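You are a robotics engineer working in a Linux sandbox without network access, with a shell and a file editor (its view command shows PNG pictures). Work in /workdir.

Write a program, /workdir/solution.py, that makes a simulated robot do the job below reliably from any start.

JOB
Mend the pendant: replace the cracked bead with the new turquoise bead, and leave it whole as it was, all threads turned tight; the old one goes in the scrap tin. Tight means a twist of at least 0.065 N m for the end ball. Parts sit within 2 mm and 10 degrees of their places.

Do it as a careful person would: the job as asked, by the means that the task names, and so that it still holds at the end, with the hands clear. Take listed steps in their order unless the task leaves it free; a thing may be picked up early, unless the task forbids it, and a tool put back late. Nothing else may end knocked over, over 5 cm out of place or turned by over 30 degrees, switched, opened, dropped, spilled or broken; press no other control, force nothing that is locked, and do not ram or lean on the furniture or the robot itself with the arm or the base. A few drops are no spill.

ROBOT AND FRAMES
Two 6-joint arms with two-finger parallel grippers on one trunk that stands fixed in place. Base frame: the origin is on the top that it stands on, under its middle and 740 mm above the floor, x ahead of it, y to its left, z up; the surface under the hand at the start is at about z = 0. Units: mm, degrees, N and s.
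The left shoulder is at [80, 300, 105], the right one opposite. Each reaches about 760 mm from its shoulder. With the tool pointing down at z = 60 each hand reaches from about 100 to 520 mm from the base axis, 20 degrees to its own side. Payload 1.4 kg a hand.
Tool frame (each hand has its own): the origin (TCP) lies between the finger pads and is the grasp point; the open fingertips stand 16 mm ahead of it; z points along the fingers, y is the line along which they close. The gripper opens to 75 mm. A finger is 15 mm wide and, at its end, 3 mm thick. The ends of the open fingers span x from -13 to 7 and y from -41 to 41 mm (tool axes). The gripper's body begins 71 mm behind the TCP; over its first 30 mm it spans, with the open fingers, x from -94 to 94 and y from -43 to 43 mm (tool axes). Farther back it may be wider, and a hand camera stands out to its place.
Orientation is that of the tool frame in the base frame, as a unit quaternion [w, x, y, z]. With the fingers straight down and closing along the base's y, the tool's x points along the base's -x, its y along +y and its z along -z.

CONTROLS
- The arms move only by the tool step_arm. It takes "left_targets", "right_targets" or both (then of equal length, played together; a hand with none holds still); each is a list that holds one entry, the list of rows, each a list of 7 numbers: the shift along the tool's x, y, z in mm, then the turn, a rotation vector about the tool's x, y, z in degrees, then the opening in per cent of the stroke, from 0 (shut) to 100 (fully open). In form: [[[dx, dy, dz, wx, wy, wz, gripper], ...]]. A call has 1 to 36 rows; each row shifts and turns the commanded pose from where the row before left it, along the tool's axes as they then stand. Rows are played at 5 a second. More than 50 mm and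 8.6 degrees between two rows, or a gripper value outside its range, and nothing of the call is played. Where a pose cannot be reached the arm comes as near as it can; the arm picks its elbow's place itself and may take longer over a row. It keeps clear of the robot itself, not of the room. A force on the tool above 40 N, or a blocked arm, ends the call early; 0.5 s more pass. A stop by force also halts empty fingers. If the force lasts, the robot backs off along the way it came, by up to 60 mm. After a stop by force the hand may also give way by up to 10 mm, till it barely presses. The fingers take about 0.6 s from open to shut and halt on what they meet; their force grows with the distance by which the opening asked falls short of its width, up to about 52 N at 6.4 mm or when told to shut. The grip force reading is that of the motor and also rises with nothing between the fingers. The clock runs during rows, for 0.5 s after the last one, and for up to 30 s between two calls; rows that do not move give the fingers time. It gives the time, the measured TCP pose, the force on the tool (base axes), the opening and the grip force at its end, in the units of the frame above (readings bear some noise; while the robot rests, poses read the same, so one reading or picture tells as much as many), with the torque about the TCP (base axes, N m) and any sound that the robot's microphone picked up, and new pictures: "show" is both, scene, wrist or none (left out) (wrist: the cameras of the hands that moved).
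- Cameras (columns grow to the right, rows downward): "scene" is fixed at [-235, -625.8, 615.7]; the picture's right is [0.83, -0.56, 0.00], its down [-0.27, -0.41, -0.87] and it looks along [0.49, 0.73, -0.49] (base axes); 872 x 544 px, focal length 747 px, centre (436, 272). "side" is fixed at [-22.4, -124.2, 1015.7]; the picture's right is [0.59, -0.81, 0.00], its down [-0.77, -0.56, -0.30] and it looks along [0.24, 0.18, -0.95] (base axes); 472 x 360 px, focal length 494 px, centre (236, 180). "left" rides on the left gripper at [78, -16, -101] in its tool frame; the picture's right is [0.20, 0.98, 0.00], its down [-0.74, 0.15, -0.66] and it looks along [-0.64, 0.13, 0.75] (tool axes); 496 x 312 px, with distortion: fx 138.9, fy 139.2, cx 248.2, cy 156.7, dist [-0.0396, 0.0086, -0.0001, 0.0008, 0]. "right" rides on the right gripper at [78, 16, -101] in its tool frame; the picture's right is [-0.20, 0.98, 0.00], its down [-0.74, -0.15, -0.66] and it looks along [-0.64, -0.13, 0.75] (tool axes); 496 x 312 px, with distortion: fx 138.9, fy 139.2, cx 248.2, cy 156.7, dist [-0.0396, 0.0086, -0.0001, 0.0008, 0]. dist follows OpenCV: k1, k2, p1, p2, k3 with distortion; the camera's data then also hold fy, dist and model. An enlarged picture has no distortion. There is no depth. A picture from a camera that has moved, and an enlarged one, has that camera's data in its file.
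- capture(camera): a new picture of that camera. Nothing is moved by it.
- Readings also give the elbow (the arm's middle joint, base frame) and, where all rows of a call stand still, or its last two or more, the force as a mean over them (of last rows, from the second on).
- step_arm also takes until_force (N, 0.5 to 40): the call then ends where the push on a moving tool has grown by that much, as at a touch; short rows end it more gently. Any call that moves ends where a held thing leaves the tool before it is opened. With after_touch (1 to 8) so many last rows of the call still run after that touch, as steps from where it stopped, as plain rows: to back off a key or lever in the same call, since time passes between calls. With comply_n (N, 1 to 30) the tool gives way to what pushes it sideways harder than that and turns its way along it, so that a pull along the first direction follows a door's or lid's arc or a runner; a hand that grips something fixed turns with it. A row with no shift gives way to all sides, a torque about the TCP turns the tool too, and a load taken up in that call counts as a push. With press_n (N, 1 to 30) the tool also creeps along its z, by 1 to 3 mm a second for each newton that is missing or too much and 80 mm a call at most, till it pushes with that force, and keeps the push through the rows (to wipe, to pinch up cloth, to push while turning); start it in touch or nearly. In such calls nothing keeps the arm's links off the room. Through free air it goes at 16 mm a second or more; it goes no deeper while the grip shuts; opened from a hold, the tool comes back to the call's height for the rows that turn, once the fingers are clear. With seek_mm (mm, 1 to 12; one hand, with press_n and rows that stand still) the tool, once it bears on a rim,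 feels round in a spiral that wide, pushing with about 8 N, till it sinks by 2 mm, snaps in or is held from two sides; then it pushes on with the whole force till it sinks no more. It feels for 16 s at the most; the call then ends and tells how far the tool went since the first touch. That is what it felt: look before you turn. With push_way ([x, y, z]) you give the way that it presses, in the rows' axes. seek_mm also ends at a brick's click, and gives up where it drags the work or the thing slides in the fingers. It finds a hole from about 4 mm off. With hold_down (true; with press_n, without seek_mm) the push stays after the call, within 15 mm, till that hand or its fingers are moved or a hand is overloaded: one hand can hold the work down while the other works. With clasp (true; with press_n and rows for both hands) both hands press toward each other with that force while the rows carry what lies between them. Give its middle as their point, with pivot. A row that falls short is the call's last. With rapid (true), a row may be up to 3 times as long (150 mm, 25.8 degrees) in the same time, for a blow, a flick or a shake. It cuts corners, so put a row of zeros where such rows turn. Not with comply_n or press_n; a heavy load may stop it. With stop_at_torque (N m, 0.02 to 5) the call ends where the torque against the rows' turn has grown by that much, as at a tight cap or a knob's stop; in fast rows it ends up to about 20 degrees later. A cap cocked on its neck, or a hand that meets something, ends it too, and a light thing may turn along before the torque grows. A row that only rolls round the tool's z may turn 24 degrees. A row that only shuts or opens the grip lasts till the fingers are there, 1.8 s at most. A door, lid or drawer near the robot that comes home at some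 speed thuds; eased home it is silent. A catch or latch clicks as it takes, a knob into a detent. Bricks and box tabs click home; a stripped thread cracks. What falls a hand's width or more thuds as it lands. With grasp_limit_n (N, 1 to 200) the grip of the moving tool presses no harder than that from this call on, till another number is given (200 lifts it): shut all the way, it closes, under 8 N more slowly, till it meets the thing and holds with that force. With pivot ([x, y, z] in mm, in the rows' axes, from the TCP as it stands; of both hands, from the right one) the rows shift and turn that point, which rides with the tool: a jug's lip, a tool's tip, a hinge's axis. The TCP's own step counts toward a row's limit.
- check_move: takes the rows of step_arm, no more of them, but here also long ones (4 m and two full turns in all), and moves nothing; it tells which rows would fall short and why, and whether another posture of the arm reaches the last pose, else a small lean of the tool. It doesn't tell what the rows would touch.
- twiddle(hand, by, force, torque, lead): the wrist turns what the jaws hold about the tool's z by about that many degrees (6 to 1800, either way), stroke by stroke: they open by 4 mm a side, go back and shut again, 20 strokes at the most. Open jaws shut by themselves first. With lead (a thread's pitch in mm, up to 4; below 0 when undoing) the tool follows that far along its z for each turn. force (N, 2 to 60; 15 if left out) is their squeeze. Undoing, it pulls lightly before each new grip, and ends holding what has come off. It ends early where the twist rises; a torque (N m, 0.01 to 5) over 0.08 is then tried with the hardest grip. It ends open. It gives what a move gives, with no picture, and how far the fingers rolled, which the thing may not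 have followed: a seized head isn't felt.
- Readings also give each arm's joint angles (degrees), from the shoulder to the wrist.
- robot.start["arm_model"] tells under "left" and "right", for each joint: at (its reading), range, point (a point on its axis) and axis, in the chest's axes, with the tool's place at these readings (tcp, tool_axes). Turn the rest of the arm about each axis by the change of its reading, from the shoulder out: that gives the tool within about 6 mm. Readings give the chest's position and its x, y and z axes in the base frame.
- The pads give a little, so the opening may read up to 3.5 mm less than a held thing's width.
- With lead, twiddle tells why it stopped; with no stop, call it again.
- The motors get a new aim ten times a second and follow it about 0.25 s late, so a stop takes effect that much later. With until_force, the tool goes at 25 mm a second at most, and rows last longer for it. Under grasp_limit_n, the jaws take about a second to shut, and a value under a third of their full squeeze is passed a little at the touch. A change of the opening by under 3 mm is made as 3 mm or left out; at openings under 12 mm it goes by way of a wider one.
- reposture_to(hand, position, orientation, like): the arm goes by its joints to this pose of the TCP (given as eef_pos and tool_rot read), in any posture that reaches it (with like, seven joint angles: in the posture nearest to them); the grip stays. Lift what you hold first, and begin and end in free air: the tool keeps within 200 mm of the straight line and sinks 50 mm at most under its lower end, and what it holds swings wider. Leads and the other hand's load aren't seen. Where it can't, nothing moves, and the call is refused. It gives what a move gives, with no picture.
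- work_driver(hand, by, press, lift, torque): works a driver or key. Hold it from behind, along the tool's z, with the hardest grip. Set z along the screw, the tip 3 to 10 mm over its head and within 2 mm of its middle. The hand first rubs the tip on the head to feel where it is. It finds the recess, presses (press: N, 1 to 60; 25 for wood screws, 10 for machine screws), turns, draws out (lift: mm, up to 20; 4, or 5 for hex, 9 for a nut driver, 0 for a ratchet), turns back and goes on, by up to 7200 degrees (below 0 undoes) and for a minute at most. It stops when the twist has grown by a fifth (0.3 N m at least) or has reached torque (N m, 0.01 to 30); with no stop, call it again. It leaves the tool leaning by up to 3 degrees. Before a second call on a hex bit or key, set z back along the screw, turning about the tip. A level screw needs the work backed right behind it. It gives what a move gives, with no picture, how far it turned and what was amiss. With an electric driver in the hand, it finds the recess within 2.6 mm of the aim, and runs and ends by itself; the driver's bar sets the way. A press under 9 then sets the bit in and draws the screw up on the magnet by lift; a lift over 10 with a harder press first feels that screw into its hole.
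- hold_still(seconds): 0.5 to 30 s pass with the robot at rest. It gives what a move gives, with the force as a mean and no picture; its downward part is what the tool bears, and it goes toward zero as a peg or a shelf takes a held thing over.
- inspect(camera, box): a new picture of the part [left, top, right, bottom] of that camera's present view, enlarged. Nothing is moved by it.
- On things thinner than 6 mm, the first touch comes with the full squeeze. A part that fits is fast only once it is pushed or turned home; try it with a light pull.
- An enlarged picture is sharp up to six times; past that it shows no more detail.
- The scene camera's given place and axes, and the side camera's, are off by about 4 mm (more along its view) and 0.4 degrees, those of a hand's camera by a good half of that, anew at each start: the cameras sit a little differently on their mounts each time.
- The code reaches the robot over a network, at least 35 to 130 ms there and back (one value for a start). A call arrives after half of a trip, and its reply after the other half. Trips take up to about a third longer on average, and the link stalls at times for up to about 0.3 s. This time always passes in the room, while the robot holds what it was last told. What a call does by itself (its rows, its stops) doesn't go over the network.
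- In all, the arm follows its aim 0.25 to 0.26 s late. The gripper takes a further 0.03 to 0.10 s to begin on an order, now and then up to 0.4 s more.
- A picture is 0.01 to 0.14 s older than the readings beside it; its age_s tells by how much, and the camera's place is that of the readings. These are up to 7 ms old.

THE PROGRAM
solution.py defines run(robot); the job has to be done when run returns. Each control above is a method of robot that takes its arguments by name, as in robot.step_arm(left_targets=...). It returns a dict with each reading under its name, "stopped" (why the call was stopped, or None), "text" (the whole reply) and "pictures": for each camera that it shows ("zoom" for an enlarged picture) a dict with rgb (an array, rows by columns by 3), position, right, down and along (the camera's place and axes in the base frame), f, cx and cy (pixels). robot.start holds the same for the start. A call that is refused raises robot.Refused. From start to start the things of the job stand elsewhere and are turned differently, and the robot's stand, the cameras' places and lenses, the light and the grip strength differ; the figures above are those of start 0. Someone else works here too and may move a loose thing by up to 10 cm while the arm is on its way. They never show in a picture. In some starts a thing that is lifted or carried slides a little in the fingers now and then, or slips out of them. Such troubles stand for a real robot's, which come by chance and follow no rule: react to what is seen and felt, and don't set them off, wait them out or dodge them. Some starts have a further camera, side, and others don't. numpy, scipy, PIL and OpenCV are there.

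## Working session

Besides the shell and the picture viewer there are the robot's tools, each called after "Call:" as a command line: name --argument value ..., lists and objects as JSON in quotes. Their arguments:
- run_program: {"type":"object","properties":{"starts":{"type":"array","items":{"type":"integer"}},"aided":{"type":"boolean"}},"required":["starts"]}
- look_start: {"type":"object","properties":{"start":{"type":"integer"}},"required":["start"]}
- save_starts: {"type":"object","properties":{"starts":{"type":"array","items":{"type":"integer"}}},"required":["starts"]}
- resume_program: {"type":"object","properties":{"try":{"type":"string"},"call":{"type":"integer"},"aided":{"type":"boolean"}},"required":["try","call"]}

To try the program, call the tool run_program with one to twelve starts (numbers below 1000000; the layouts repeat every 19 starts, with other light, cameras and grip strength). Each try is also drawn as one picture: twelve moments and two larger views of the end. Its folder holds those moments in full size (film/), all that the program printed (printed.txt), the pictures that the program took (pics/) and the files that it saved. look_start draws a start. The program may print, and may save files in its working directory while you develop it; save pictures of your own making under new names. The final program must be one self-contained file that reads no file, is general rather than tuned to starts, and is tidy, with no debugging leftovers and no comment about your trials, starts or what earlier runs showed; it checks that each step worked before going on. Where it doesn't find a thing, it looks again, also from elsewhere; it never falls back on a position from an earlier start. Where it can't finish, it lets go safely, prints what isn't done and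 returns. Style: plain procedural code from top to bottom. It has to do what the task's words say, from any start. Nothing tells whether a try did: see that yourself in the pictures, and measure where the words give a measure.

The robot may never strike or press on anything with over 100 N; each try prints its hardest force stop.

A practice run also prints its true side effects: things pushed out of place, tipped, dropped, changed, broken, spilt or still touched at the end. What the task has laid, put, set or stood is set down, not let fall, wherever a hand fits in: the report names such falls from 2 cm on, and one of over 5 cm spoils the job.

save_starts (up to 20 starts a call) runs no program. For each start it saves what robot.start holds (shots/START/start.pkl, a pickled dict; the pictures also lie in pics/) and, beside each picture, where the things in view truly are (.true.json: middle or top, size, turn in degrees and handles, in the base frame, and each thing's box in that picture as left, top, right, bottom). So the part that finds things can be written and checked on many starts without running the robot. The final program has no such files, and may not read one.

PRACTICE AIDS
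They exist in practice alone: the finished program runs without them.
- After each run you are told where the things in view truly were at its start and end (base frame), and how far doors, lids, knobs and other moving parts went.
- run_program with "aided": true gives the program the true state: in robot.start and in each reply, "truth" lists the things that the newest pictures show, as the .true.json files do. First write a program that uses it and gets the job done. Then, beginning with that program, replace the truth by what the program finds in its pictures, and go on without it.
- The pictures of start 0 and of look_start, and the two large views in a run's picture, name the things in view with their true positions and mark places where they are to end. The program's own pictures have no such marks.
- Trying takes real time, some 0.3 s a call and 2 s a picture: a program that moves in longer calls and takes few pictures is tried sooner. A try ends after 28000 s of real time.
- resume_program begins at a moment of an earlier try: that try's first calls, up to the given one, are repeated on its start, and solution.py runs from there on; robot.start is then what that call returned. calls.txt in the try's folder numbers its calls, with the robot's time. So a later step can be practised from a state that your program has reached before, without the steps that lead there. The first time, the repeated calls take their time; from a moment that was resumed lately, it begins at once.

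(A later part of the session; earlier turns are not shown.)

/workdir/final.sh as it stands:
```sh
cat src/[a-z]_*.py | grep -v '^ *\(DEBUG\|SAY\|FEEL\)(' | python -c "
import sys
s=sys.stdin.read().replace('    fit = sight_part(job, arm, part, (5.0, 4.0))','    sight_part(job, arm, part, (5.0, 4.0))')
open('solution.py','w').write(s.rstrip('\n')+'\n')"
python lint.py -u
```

View /workdir/tmp/a.png

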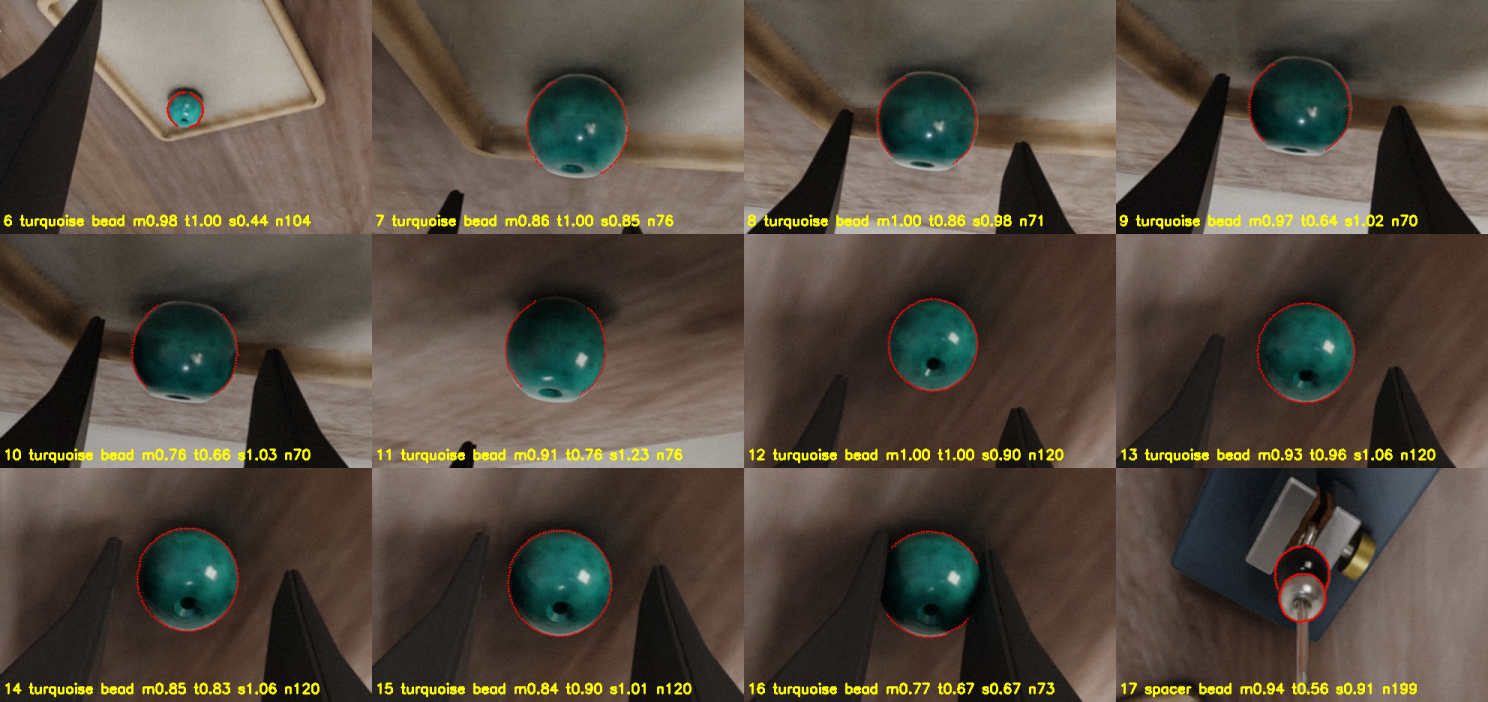

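```bash
cd /workdir && sh final.sh && wc solution.py && awk 'length>120' solution.py | head && cat solution.py
```

```text
 1479  8431 68044 solution.py
"""Mend the bead pendant: swap the cracked bead for the new one and screw the end ball back on.

One arm does the work.  It unscrews the end ball and lays it and the amber bead on the table, sets
the cracked bead in the scrap tin, threads the new bead and the amber one, and screws the ball tight.

Lengths are in mm and angles in degrees.  The arm's readings are some degrees off, so the
program measures the joints' offsets with the hand camera and plans in true coordinates.
"""
import re
from collections import namedtuple
from types import SimpleNamespace

import cv2
import numpy as np
from scipy.ndimage import gaussian_filter1d
from scipy.optimize import least_squares
from scipy.spatial.transform import Rotation

UP = np.array([0.0, 0.0, 1.0])
JOINTS = [0, 1, 3, 4, 5, 6]    # the readings of the six joints that move

# A part is a sphere with flats `half` from its centre; on the pin its centre is at height `seat`.
Part = namedtuple("Part", "name colour radius half seat")
ONYX = Part("onyx bead", "dark", 8.7, 7.5, 65.6)
SPACER = Part("spacer bead", "silver", 7.0, 6.0, 79.0)
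CRACKED = Part("cracked bead", "green", 11.4, 9.5, 94.5)
NEW = Part("turquoise bead", "green", 11.4, 9.5, 94.5)
AMBER = Part("amber bead", "amber", 9.35, 8.0, 112.0)
BALL = Part("end ball", "silver", 6.9, 5.7, 125.7)
PIN_TOP = 125.0
TRAY_FLOOR = 6.0
TIN_FLOOR = 4.0


class Setback(Exception):
    """A step didn't go as planned; the robot looks again and repeats it."""


# ---------------------------------------------------------------- geometry

def unit(v):
    return v / np.linalg.norm(v, axis=-1, keepdims=True)


def length(v):
    return np.linalg.norm(v, axis=-1)


def rotation(vector):
    return Rotation.from_rotvec(np.radians(vector)).as_matrix()


def rotation_vector(matrix):
    return np.degrees(Rotation.from_matrix(matrix).as_rotvec())


def turned(matrix, vector):
    return np.einsum("...ij,...j->...i", matrix, vector)


def grid(*ranges):
    return np.stack(np.meshgrid(*ranges, indexing="ij"), axis=-1).reshape(-1, len(ranges)).astype(float)


def ring(radius, height=0.0, count=12):
    angles = np.arange(count) * 2 * np.pi / count
    return np.stack([radius * np.cos(angles), radius * np.sin(angles), np.full(count, height)], axis=1)


def frame(half_x, half_y, height, count=5):
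    """Points along a level rectangle."""
    steps = np.linspace(-1, 1, count)
    return np.vstack([grid(steps * half_x, [-half_y, half_y], [height]),
                      grid([-half_x, half_x], steps[1:-1] * half_y, [height])])


def placed(points, places):
    """A thing's own points in the base frame, for places given as x, y and turn."""
    x, y, turn = np.moveaxis(places, -1, 0)[..., None]
    cos, sin = np.cos(np.radians(turn)), np.sin(np.radians(turn))
    return np.stack([x + cos * points[:, 0] - sin * points[:, 1], y + sin * points[:, 0] + cos * points[:, 1],
                     0 * x + points[:, 2]], axis=-1)


def above(place, height):
    return np.array([place[0], place[1], height])


# ---------------------------------------------------------------- the arm

BACKLASH = np.array([0.12, 0.03, 0.0, 0.0, 0.03, 0.12])
LEAST_BEND = 42.0    # with a straighter elbow the hand can't be steered finely


def make_arm(robot, side):
    """An arm's model and state.

    `offset` is the true joint angles less those read, `slack` the commanded angles less those reached,
    `mount` the camera's shift and turn from its nominal place, `hold` the held part's centre in tool axes.
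    """
    model = robot.start["arm_model"][side]
    chest = UP * robot.start["chest position"][2]
    sign = 1 if side == "right" else -1
    along = unit(np.array([-0.6432, -sign * 0.1330, 0.7541]))
    down = unit(np.cross(along, [-sign * 0.2026, 0.9793, 0.0]))
    arm = SimpleNamespace(
        robot=robot, side=side, at=np.array(model["at"])[JOINTS], limits=np.array(model["range"])[JOINTS],
        axes=unit(np.array(model["axis"])[JOINTS]), points=np.array(model["point"])[JOINTS] + chest,
        tcp=model["tcp"] + chest, tool=Rotation.from_matrix(np.array(model["tool_axes"]).T).as_matrix(),
        lens=np.array([78.2, sign * 16.1, -100.2]), lens_axes=np.stack([np.cross(down, along), down, along], 1),
        offset=np.zeros(6), mount=np.zeros(6), backlash=BACKLASH, friction=np.full(6, 0.25), slack=np.zeros(6),
        motors=None, lag=np.zeros(6), sent=np.zeros(6), opening=100.0, gains=None, tips=[], raised=False,
        held=None, hold=None, lean=0.0)
    arm.limits[2, 0] = LEAST_BEND
    take_readings(arm, robot.start)
    return arm


def forward(arm, joints):
    """Tool position, tool axes and Jacobian at these joint angles (one set or many)."""
    steps = rotation(((joints - arm.at)[..., None] * arm.axes).reshape(-1, 3)).reshape(*joints.shape, 3, 3)
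    turn, shift, axes, points = np.eye(3) + 0 * steps[..., 0, :, :], 0.0, [], []
    for k in range(6):
        axes.append(turn @ arm.axes[k])
        points.append(turn @ arm.points[k] + shift)
        turn = turn @ steps[..., k, :, :]
        shift = points[-1] - turn @ arm.points[k]
    position = turn @ arm.tcp + shift
    jacobian = np.concatenate([np.radians(np.cross(axes, position - np.array(points))), axes], axis=-1)
    return position, turn @ arm.tool, np.moveaxis(jacobian, 0, -1)


def inverse(arm, position, axes, joints, thrift=0.0):
    """True joint angles for a pose, and by how many degrees the joints' limits make the tool miss it.

    With some thrift the tool stays a little tilted, where that spares the joints a long way.
    """
    low, high = arm.limits.T + arm.offset + [[1.5], [-1.5]]
    weight = np.array([1.0, 1.0, 1.0, 0.3, 0.3, 0.3])
    first = joints = np.clip(joints, low, high)
    for _ in range(40):
        now, now_axes, jacobian = forward(arm, joints)
        error = np.r_[position - now, rotation_vector(axes @ now_axes.T)]
        free = np.ones(6)
        for _ in range(2):
            system = jacobian * weight[:, None] * free
            step = np.linalg.solve(system.T @ system + (1e-3 + thrift) * np.eye(6),
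                                   system.T @ (error * weight) + thrift * free * (first - joints))
            free[((joints <= low) & (step < 0)) | ((joints >= high) & (step > 0))] = 0
        if np.abs(step).max() < 0.002:
            break
        joints = np.clip(joints + step * min(1.0, 15 / np.abs(step).max()), low, high)
    return joints, length(error)


def take_readings(arm, reply, passed=()):
    """Keep the reply's readings.

    The rounded motor angles are sharpened by the tool's pose.  Each joint lags its motor by its
    backlash, to a side that follows from the angles passed on the way.
    """
    joints = np.array(reply[arm.side + "_joint angles"])[JOINTS]
    position, axes, jacobian = forward(arm, joints)
    turn = rotation_vector(Rotation.from_quat(np.roll(reply[arm.side + "_tool_rot"], -1)).as_matrix() @ axes.T)
    system = np.vstack([jacobian[:3] / 0.12, jacobian[3:] / 0.06, np.eye(6) / 0.04])
    misfit = np.r_[(reply[arm.side + "_eef_pos"] - position) / 0.12, turn / 0.06, np.zeros(6)]
    motors = joints + np.linalg.lstsq(system, misfit, rcond=None)[0]
    if arm.motors is not None:
        way = [arm.motors] + [np.where(np.abs(angles - motors) < 0.5, motors, angles) for angles in passed] + [motors]
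        for step in np.diff(way, axis=0):
            arm.lag = np.clip(arm.lag + step / np.maximum(arm.backlash, 0.08), -1, 1)
    arm.motors, arm.joints = motors, motors - arm.backlash * arm.lag
    arm.gap = reply[arm.side + "_finger_gap"]
    arm.reply = reply


def tool_pose(arm):
    return forward(arm, arm.joints + arm.offset)[:2]


def bearing(arm, point):
    """The direction from the arm's foot to a point."""
    return np.degrees(np.arctan2(point[1] - arm.points[0][1], point[0] - arm.points[0][0]))


def hand_axes(arm, point, roll=0.0, lean=0.0):
    """Tool axes over a point: fingers down and leaning away from the arm's foot, then turned clockwise."""
    return rotation(UP * (bearing(arm, point) - roll)) @ rotation([0, -lean, 0]) @ np.diag([-1.0, 1.0, -1.0])


def grips(arm, part):
    return -5.0 < arm.gap - 2 * part.radius < 1.5


def rows_through(arm, aims):
    """The rows that step the command from the first of these motor angles through the others."""
    positions, axes, _ = forward(arm, np.array(aims))
    backs = axes[:-1].swapaxes(1, 2)
    rows = np.c_[turned(backs, np.diff(positions, axis=0)), rotation_vector(backs @ axes[1:]),
                 np.full(len(backs), arm.opening)]
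    return {arm.side + "_targets": [rows.tolist()]}


def play_aims(arm, aims, passed=(), **options):
    reply = arm.robot.step_arm(**rows_through(arm, aims), **options)
    take_readings(arm, reply, () if reply["stopped"] else passed)
    arm.slack = (arm.motors if reply["stopped"] else aims[-1]) - arm.joints
    arm.sent = arm.sent + aims[-1] - aims[0]
    if reply["stopped"]:
        raise Setback(reply["stopped"])
    if arm.held and not grips(arm, arm.held):
        raise Setback("the %s has left the fingers" % arm.held.name)


def in_rows(arm, path):
    """Split the steps of a path that are too long for one row."""
    path = np.array([arm.joints + arm.offset, *path])
    positions, axes, _ = forward(arm, path)
    counts = 1 + np.maximum(length(np.diff(positions, axis=0)) // 35,
                            length(rotation_vector(axes[1:] @ axes[:-1].swapaxes(1, 2))) // 7.3).astype(int)
    return np.vstack([np.linspace(*ends, count + 1)[1:] for *ends, count in zip(path, path[1:], counts)])


def led_aims(arm, targets, lead=1.0):
    """The present aim, then those that bring the joints to the targets: each is led by its friction and backlash.

    In free air no joint stays farther than that from its command, which keeps the reckoning from drifting.
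    """
    play = arm.friction + arm.backlash
    joints, slack = arm.joints, np.clip(arm.slack, -play, play)
    aims = [joints + slack]
    for target in targets:
        step = target - joints
        led = np.clip(slack + lead * step * np.clip(np.abs(step) * 60, 0, 10), -play, play)
        joints, slack = target, np.where(step * (led - slack) > 0, led, slack)
        aims.append(joints + slack)
    return aims


def follow(arm, path, lead=1.0):
    """Run through true joint angles."""
    targets = in_rows(arm, path) - arm.offset
    aims = led_aims(arm, targets, lead)
    for first in range(0, len(targets), 36):
        play_aims(arm, aims[first:first + 37], targets[first:first + 36])


def relax(arm):
    """Take back any push beyond what the joints' friction holds."""
    held = np.clip(arm.joints + arm.slack, arm.motors - arm.friction / 2, arm.motors + arm.friction / 2)
    play_aims(arm, [arm.joints + arm.slack, held])


def eased(count):
    """Shares of a way for so many rows, starting and ending gently."""
    time = np.arange(1, count + 1) / count
    return time - 0.6 * np.sin(2 * np.pi * time) / (2 * np.pi)


def joint_path(arm, poses):
    joints, path = arm.joints + arm.offset, []
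    for position, axes in poses:
        joints, _ = inverse(arm, position, axes, joints)
        path.append(joints)
    return path


def line_to(arm, position, axes, pace):
    """Move in a straight line, by about `pace` mm a row."""
    start, start_axes = tool_pose(arm)
    turn = rotation_vector(axes @ start_axes.T)
    count = int(max(length(position - start) / pace, length(turn) / 4)) + 2
    poses = [(start + share * (position - start), rotation(turn * share) @ start_axes) for share in eased(count)]
    follow(arm, joint_path(arm, poses))
    if length(tool_pose(arm)[0] - position) > 25:
        raise Setback("the hand can't get there")


def settle_at(arm, position, axes, within):
    """Correct what friction has left.  The joints stick and slip, so it may take many tries."""
    before = arm.sent - arm.joints
    for tries in range(30):
        now, _, jacobian = forward(arm, arm.joints + arm.offset)
        if length((now - position) * [1, 1, 0.6]) < within * (1 + tries / 20):
            break
        in_vain = arm.sent - arm.joints - before
        if length(jacobian[:3] @ in_vain) > 18:
            play_aims(arm, [arm.joints + arm.slack + in_vain * share for share in (1, 0.5, 0)])
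            raise Setback("the hand is held back")
        follow(arm, [inverse(arm, position, axes, arm.joints + arm.offset, thrift=0.1)[0]], lead=0.0)
    relax(arm)


def feel(arm, rise, firmness=2.5):
    """Go up or down by the shoulder alone, so that no other joint's friction leads the tool astray.

    Gives True once the way is made, False where the tool is held back; it then still pushes.
    """
    start, _, jacobian = forward(arm, arm.joints + arm.offset)
    per_mm, least_lag = np.eye(6)[1] * np.sign(rise) / jacobian[2, 1], 0.0
    follow(arm, [arm.joints + arm.offset + share * 1.5 * per_mm for share in eased(2)])
    for sent in np.arange(1.5, abs(rise) + 20, 1.5):
        gone = (tool_pose(arm)[0][2] - start[2]) * np.sign(rise)
        least_lag = min(least_lag, sent - gone)
        if gone > abs(rise):
            return True
        if sent - gone - least_lag > firmness * (1 + 0.24 / length(per_mm)):
            break
        play_aims(arm, [arm.joints + arm.slack + share * 1.5 * per_mm for share in (0, 0.5, 1)])
    return False


def measure_friction(arm):
    """Rock every joint in free air: what it loses at a reversal is twice its friction."""
    rock, lost = np.array([2.0, -2.0, 2.0, -2.0, 3.0, 4.0]), []
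    for sign in (1, -1, 1, -1, 1, -1):
        before = arm.motors
        play_aims(arm, [before + sign * rock * share for share in [0, *eased(5)]])
        lost.append(np.abs(rock) - np.abs(arm.motors - before))
    arm.friction = np.clip(0.42 * np.mean(lost[1:], axis=0), 0.05, 1.2)
    arm.slack = -np.sign(rock) * (arm.friction + arm.backlash)


def set_fingers(arm, gap, **options):
    arm.opening = float(np.clip(gap / 0.75, 0, 100))
    play_aims(arm, [arm.joints + arm.slack] * 3, **options)


# ---------------------------------------------------------------- finding things by their colours

def fixed_picture(data):
    return SimpleNamespace(
        rgb=data["rgb"], f=data["f"], centre=np.array([data["cx"], data["cy"]]), position=np.array(data["position"]),
        axes=np.array([data["right"], data["down"], data["along"]]).T, gains=None, layers={}, blocks=[])


def project(picture, points):
    local = (points - picture.position) @ picture.axes
    return picture.centre + picture.f * local[..., :2] / np.maximum(local[..., 2:], 1e-3)


def rays(picture, pixels):
    return unit(np.insert((pixels - picture.centre) / picture.f, 2, 1.0, axis=-1)) @ picture.axes.T


def in_picture(picture, pixels, margin=0.0):
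    return ((pixels >= margin) & (pixels < np.array(picture.rgb.shape[1::-1]) - margin)).all(axis=-1)


def pick(image, pixels):
    pixels = np.clip(pixels, 0, np.array(image.shape[1::-1]) - 1).astype(int)
    return image[pixels[..., 1], pixels[..., 0]]
< truncated lines 355-1106 >
...position) @ axes
    return hold if abs(hold[1]) < 0.8 else arm.hold


def away_from_rims(job, arm, centre, position, axes):
    """A shift along the fingers' width that lets them come down beside a part with room to spare."""
    spheres, level = obstacles(job, arm, centre), unit(above(axes[:, 0], 0))
    return max((shift * level for shift in (0, -4, 4, -8, 8)),
               key=lambda aside: min(clearance(arm, spheres, position + aside, axes, arm.gap), 10.0))


def touch_floor(job, arm, part):
    """With the open fingers round a loose part, feel for what it lies on."""
    if feel(arm, -25, 4.5):
        raise Setback("the %s isn't as high as it seemed" % part.name)
    relax(arm)
    position, axes = tool_pose(arm)
    job.lying[part][2] = (position + FINGERTIPS @ axes.T)[:, 2].min() + part.half
    lift(arm, 7, 3.0)
    sight_part(job, arm, part, (5.0, 4.0))


def take(job, arm, part):
    """Grip a part from above and lift it clear."""
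    open_round(arm, part)
    centre, on_pin = centre_of(job, part), part in job.stack
    job.unsure.add("pendant" if on_pin else part)
    roll, lean, room = choose_grip(job, arm, centre, grip_depth(part, job.lean), arm.gap, np.arange(job.lean, 50, 2.5))
    if room < -10:
        job.refuted.append(centre[:2])
        raise Setback("the %s is out of reach" % part.name)
    axes = hand_axes(arm, centre, roll, lean)
    behind = -grip_depth(part, lean) * axes[:, 2]
    aside = 0.0 if on_pin else away_from_rims(job, arm, centre, centre + behind, axes)
    top = max(centre[2] + 27, PIN_TOP + 14) if on_pin else centre[2] + 34
    travel(job, arm, above(centre, top) + behind, roll, lean)
    for rise, spread in ((16.0, (9.0, 8.0)), (8.0, (3.0, 4.0))):
        sight_part(job, arm, part, spread)
        line_to(arm, centre_of(job, part) + UP * rise + behind + aside, axes, 4.0)
    if not on_pin:
        touch_floor(job, arm, part)
    for _ in range(3):
        line_to(arm, centre_of(job, part) + behind, tool_pose(arm)[1], 3.0)
        sight_part(job, arm, part, (2.0, 4.0))
        settle_at(arm, centre_of(job, part) + behind, axes, 0.7)
        close_on(arm, part, BEAD_SQUEEZE)
        position, tool_axes = tool_pose(arm)
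        arm.held, arm.hold, arm.lean = part, (centre_of(job, part) - position) @ tool_axes * [1, 0, 1], lean
        arm.hold = seen_hold(arm, part.seat if on_pin else None)
        if on_pin:
            job.stack.remove(part)
            job.unsure.remove("pendant")
            lift(arm, PIN_TOP + 12 + part.half - part.seat, 2.5)
            return
        if arm.hold[2] < grip_depth(part, lean) + 3:
            del job.lying[part]
            job.unsure.remove(part)
            lift(arm, 30, 6.0)
            return
        job.lying[part] = held_centre(arm)
        open_round(arm, part)
    raise Setback("the fingers don't get down round the " + part.name)


def free_spot(job, arm):
    """A bare place on the table near the pendant, where the hand has room."""
    spheres = obstacles(job, arm)
    places = grid(np.arange(110, 520, 15), np.arange(-300, 301, 15), [0])
    room = length(places[:, None, :2] - spheres[spheres[:, 2] < 60, :2]).min(axis=1)
    reach = length(places[:, :2] - arm.points[0][:2])
    costs = (length(places[:, :2] - job.pendant) - 3 * np.minimum(room, 55) + 0.5 * np.abs(reach - 300)
             - 1.5 * np.minimum(length(places), 210))
    allowed = ((room > 30) & before_leaflet(job, places, 70)
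               & (length(places[:, None, :2] - [job.tray[:2], job.tin[:2]]).min(axis=1) > 70))
    for place in places[allowed][np.argsort(costs[allowed])]:
        if choose_grip(job, arm, above(place, 7), 11.0, 36.0, [arm.lean])[2] > 12:
            return place
    raise Setback("there is no free place on the table")


def hover_over(job, arm, place, floor):
    """Carry the held part to a little above a place; gives the tool's axes."""
    centre = above(place, floor + arm.held.half)
    roll, lean, _ = choose_grip(job, arm, centre, arm.hold[2], open_gap(arm.held), [arm.lean])
    axes = hand_axes(arm, centre, roll, lean)
    travel(job, arm, centre + UP * 35 - axes @ arm.hold, roll, lean)
    return axes


def put_down(job, arm, place, floor, axes):
    part, centre, arm.hold = arm.held, above(place, floor + arm.held.half), seen_hold(arm)
    line_to(arm, centre + UP * 8 - axes @ arm.hold, axes, 5.0)
    feel(arm, -25, 4.5)
    relax(arm)
    job.lying[part] = held_centre(arm)
    open_round(arm, part)
    lift(arm, 30, 6.0)
    sight_part(job, arm, part, (6.0, 8.0))


def set_on_pin(job, arm, roll, is_on):
    """Lower the held part onto the pin until `is_on`, told how deep it went, agrees; gives the tool's axes.

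    A part that drifts aside on the way down is sliding past the pin.  One that comes to rest on the
    pin's end is at a known height, which shows better how it's held.
    """
    part, axes = arm.held, hand_axes(arm, pin(job, 0), roll, arm.lean)
    touch = PIN_TOP + part.half
    travel(job, arm, pin(job, touch + 18) - axes @ arm.hold, roll, arm.lean)
    sight_pendant(job, arm, (6.0, 8.0))
    arm.hold = seen_hold(arm)
    for aside in PIN_TRIES:
        line_to(arm, pin(job, touch + 4) + axes @ (aside - arm.hold), axes, 4.0)
        sight_pendant(job, arm)
        settle_at(arm, pin(job, touch + 4) + axes @ (aside - arm.hold), axes, 0.35)
        start = held_centre(arm)
        feel(arm, -11)
        if part is not BALL and 1 < touch - held_centre(arm)[2] < 4:
            feel(arm, -4, 2.0)
        relax(arm)
        depth, drift = touch - held_centre(arm)[2], length((held_centre(arm) - start)[:2])
        resting = seen_hold(arm, touch) if depth < (1.2 if part is BALL else 4) else arm.hold
        if drift < 3.0 and is_on(depth):
            return axes
        arm.hold = resting
        line_to(arm, above(held_centre(arm), touch + 5) - axes @ arm.hold, axes, 3.0)
    raise Setback("the %s doesn't go onto the pin" % part.name)


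# ---------------------------------------------------------------- the thread

SWING = 100.0
BALL_DEPTH = 11.2    # keeps the fingertips off the bead below
BALL_SQUEEZE = 35.0
TIGHT = 0.115    # N m as read, which includes the wrist's friction


def stroke_path(job, arm, turn, rise, shares):
    """Joint angles that turn the hand clockwise about the pin."""
    position, axes = tool_pose(arm)
    turns = [rotation(-UP * turn * share) for share in shares]
    return joint_path(arm, [(pin(job, rise * share) + matrix @ (position - pin(job, 0)), matrix @ axes)
                            for share, matrix in zip(shares, turns)])


def stroke(job, arm, turn, rise=0.0):
    follow(arm, stroke_path(job, arm, turn, rise, eased(int(abs(turn) / 4.5) + 2)))


def stroke_lean(job, arm):
    """The least lean with which the wrist can swing both ways over the pin."""
    def cost(lean):
        return lean + 3 * max(posture(arm, pin(job, 139), hand_axes(arm, pin(job, 0), roll, lean))[1]
                              for roll in np.linspace(-SWING, SWING, 9))
    return min(np.arange(0.0, 11.0, 2.0), key=cost)


def reach_round_ball(job, arm, roll):
    open_round(arm, BALL)
    axes = hand_axes(arm, pin(job, 0), roll, job.lean)
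    travel(job, arm, pin(job, BALL.seat + 16) - BALL_DEPTH * axes[:, 2], roll, job.lean)
    sight_pendant(job, arm, (6.0, 8.0))


def grip_ball(job, arm, height, roll, squeeze):
    """Take hold of the ball on its thread; the open fingers are round it already."""
    axes = hand_axes(arm, pin(job, 0), roll, job.lean)
    sight_pendant(job, arm)
    target = pin(job, height) - BALL_DEPTH * axes[:, 2]
    line_to(arm, target, axes, 3.0)
    settle_at(arm, target, axes, 0.7)
    close_on(arm, BALL, squeeze)


def unscrew_ball(job, arm):
    """Turn the ball back stroke by stroke, until it follows a light pull."""
    reach_round_ball(job, arm, SWING)
    job.ball_loose = True
    for _ in range(16):
        grip_ball(job, arm, BALL.seat, SWING, BALL_SQUEEZE)
        height = tool_pose(arm)[0][2]
        stroke(job, arm, -2 * SWING, 0.3)
        if feel(arm, 5):
            job.stack.remove(BALL)
            arm.held, arm.hold, arm.lean = BALL, UP * (height - BALL.seat - 0.8), job.lean
            lift(arm, 12, 4.0)
            return
        relax(arm)
        stroke(job, arm, 12, height - tool_pose(arm)[0][2])
        open_round(arm, BALL)
        stroke(job, arm, 2 * SWING - 12, 2.0)
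    raise Setback("the end ball doesn't come off")


def start_thread(job, arm):
    """Set the ball on the pin and turn it until it withstands a pull."""
    def caught(depth):
        if not 0 < depth < 6:
            return False
        stroke(job, arm, 2 * SWING, -1.5)
        relax(arm)
        if not feel(arm, 5):
            return True
        lift(arm, 4, 3.0)
        stroke(job, arm, -2 * SWING)
        return False

    set_on_pin(job, arm, -SWING, caught)
    relax(arm)
    job.stack.append(BALL)
    open_round(arm, BALL)
    lift(arm, 12, 4.0)


def turn_until_tight(job, arm):
    """One stroke in small steps, as a single reading of the twist is too noisy; gives its turn and if it got tight."""
    shares, twists = np.arange(1, 61) / 60, []
    targets = np.array(stroke_path(job, arm, 2 * SWING, -1.2, shares)) - arm.offset
    aims = led_aims(arm, targets)
    for first in range(0, len(targets), 2):
        play_aims(arm, aims[first:first + 3], targets[first:first + 2])
        twists.append(arm.reply[arm.side + "_torque"][2])
        job.twist = np.mean(twists[-4:])
        if sum(twists[-4:]) > 4 * TIGHT:
            return 2 * SWING * shares[first + 1], True
    return 2 * SWING, False


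def tighten_ball(job, arm):
    """Turn on until the twist is reached twice, from two separate grips.  The fingers slip before it's too much."""
    reach_round_ball(job, arm, -SWING)
    reached = 0
    for count in range(14):
        height = BALL.seat + max(1.8 - 0.27 * count, 0.0)
        grip_ball(job, arm, height, -SWING, BALL_SQUEEZE + 5 + 3 * max(count - 8, 0))
        turn, tight = turn_until_tight(job, arm)
        reached += tight
        relax(arm)
        open_round(arm, BALL)
        if reached == 2:
            lift(arm, 32, 5.0)
            return
        stroke(job, arm, -turn, 2.0)
    raise Setback("the end ball doesn't get tight")


# ---------------------------------------------------------------- the job

def lay_on_table(job, arm):
    place = free_spot(job, arm)
    put_down(job, arm, place, 0.0, hover_over(job, arm, place, 0.0))


def take_upright(job, arm, part):
    """Take a part for the pin.  If the hand has to lean far to get at it, move it to a better place first."""
    take(job, arm, part)
    if arm.lean > job.lean + 15:
        lay_on_table(job, arm)
        take(job, arm, part)


def set_aside(job, arm, part):
    if part not in job.stack:
        return
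    if part is BALL:
        unscrew_ball(job, arm)
    else:
        take(job, arm, part)
    lay_on_table(job, arm)


def scrap(job, arm, part):
    take(job, arm, part)
    for _ in range(3):
        find_tin(job, arm)
        axes = hover_over(job, arm, job.tin, TIN_FLOOR)
        if sight_tin(job, arm):
            put_down(job, arm, job.tin, TIN_FLOOR, axes)
            break
    if arm.held or not sight_tin(job, arm):
        raise Setback("the scrap tin isn't where it was")


def thread_on(job, arm, part):
    if part not in job.stack:
        take_upright(job, arm, part)
        roll = choose_grip(job, arm, pin(job, part.seat), arm.hold[2], open_gap(part), [arm.lean])[0]
        axes = set_on_pin(job, arm, roll, lambda depth: depth > 4)
        line_to(arm, above(held_centre(arm), part.seat + 3) - axes @ arm.hold, axes, 2.5)
        feel(arm, -10)
        relax(arm)
        if length(held_centre(arm) - pin(job, part.seat)) > 4.5:
            raise Setback("the %s doesn't come to its seat" % part.name)
        job.lying[part] = pin(job, part.half)
        job.unsure.add(part)
        open_round(arm, part)
        lift(arm, PIN_TOP + 12 - part.seat, 5.0)
        if not found_on_pin(job, arm, part):
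            raise Setback("the %s isn't seen on the pin" % part.name)


def screw_on(job, arm, part):
    if part not in job.stack:
        take_upright(job, arm, part)
        start_thread(job, arm)
    tighten_ball(job, arm)
    if not measure_stack(job, arm, job.stack, (4.0, 4.0)):
        job.unsure.add("pendant")
        raise Setback("the pendant doesn't look whole")


def recover(job, arm):
    """After a setback: note what was dropped, and get the hand clear."""
    part, arm.held = arm.held, None
    relax(arm)
    if part:
        set_fingers(arm, 0)
    if part and grips(arm, part):
        arm.held = part
    else:
        set_fingers(arm, open_gap(NEW))
        if part:
            job.lying[part] = above(held_centre(arm), part.half)
            job.unsure.add(part)
    lift(arm, max(TRAVEL_HEIGHT - 10 - tool_pose(arm)[0][2], 1.0), 5.0)


def withdraw(job, arm):
    """Set down what is held and take the hand away from the pendant."""
    for _ in range(3):
        try:
            recover(job, arm)
            if arm.held:
                lay_on_table(job, arm)
            view_over(job, arm, job.pendant + 70 * unit(arm.points[0][:2] - job.pendant))
            return
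        except (Setback, arm.robot.Refused) as setback:
            print("Setback:", setback)


def carry_out(job, arm, step, part):
    """Do one step; after each setback, look again and come at it from another side.  Gives whether it worked."""
    for attempt, roll in enumerate((0, 0, 45, -45, 80, -80)):
        job.roll = roll
        try:
            if attempt:
                recover(job, arm)
            if "pendant" in job.unsure:
                get_bearings(job, arm)
            if arm.held:
                lay_on_table(job, arm)
            if part in job.unsure:
                find_part(job, arm, part)
            step(job, arm, part)
            return True
        except (Setback, arm.robot.Refused) as setback:
            print("Setback:", setback)
    return False


def run(robot):
    # `stack` is what sits on the pin, `lying` has the loose parts' centres, and what is `unsure` must be looked for.
    job = SimpleNamespace(
        arms={side: make_arm(robot, side) for side in ("left", "right")}, stack=[ONYX, SPACER, CRACKED, AMBER, BALL],
        lying={}, unsure={"pendant"}, refuted=[], leaflet=None, tray=None, tin=None, clamp=None, calibrated=False,
        ball_loose=False, lean=0.0, roll=0.0, twist=0.0)
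    arm = first_look(job, robot)
    steps = [(set_aside, BALL), (set_aside, AMBER), (scrap, CRACKED), (thread_on, NEW), (thread_on, AMBER),
             (screw_on, BALL)]
    while steps and carry_out(job, arm, *steps[0]):
        del steps[0]
    withdraw(job, arm)
    for step, part in steps:
        print("Not done:", step.__name__.replace("_", " "), "the", part.name)
    if not steps:
        print("The pendant is mended; the twist read at the end ball was %.2f N m." % job.twist)
```

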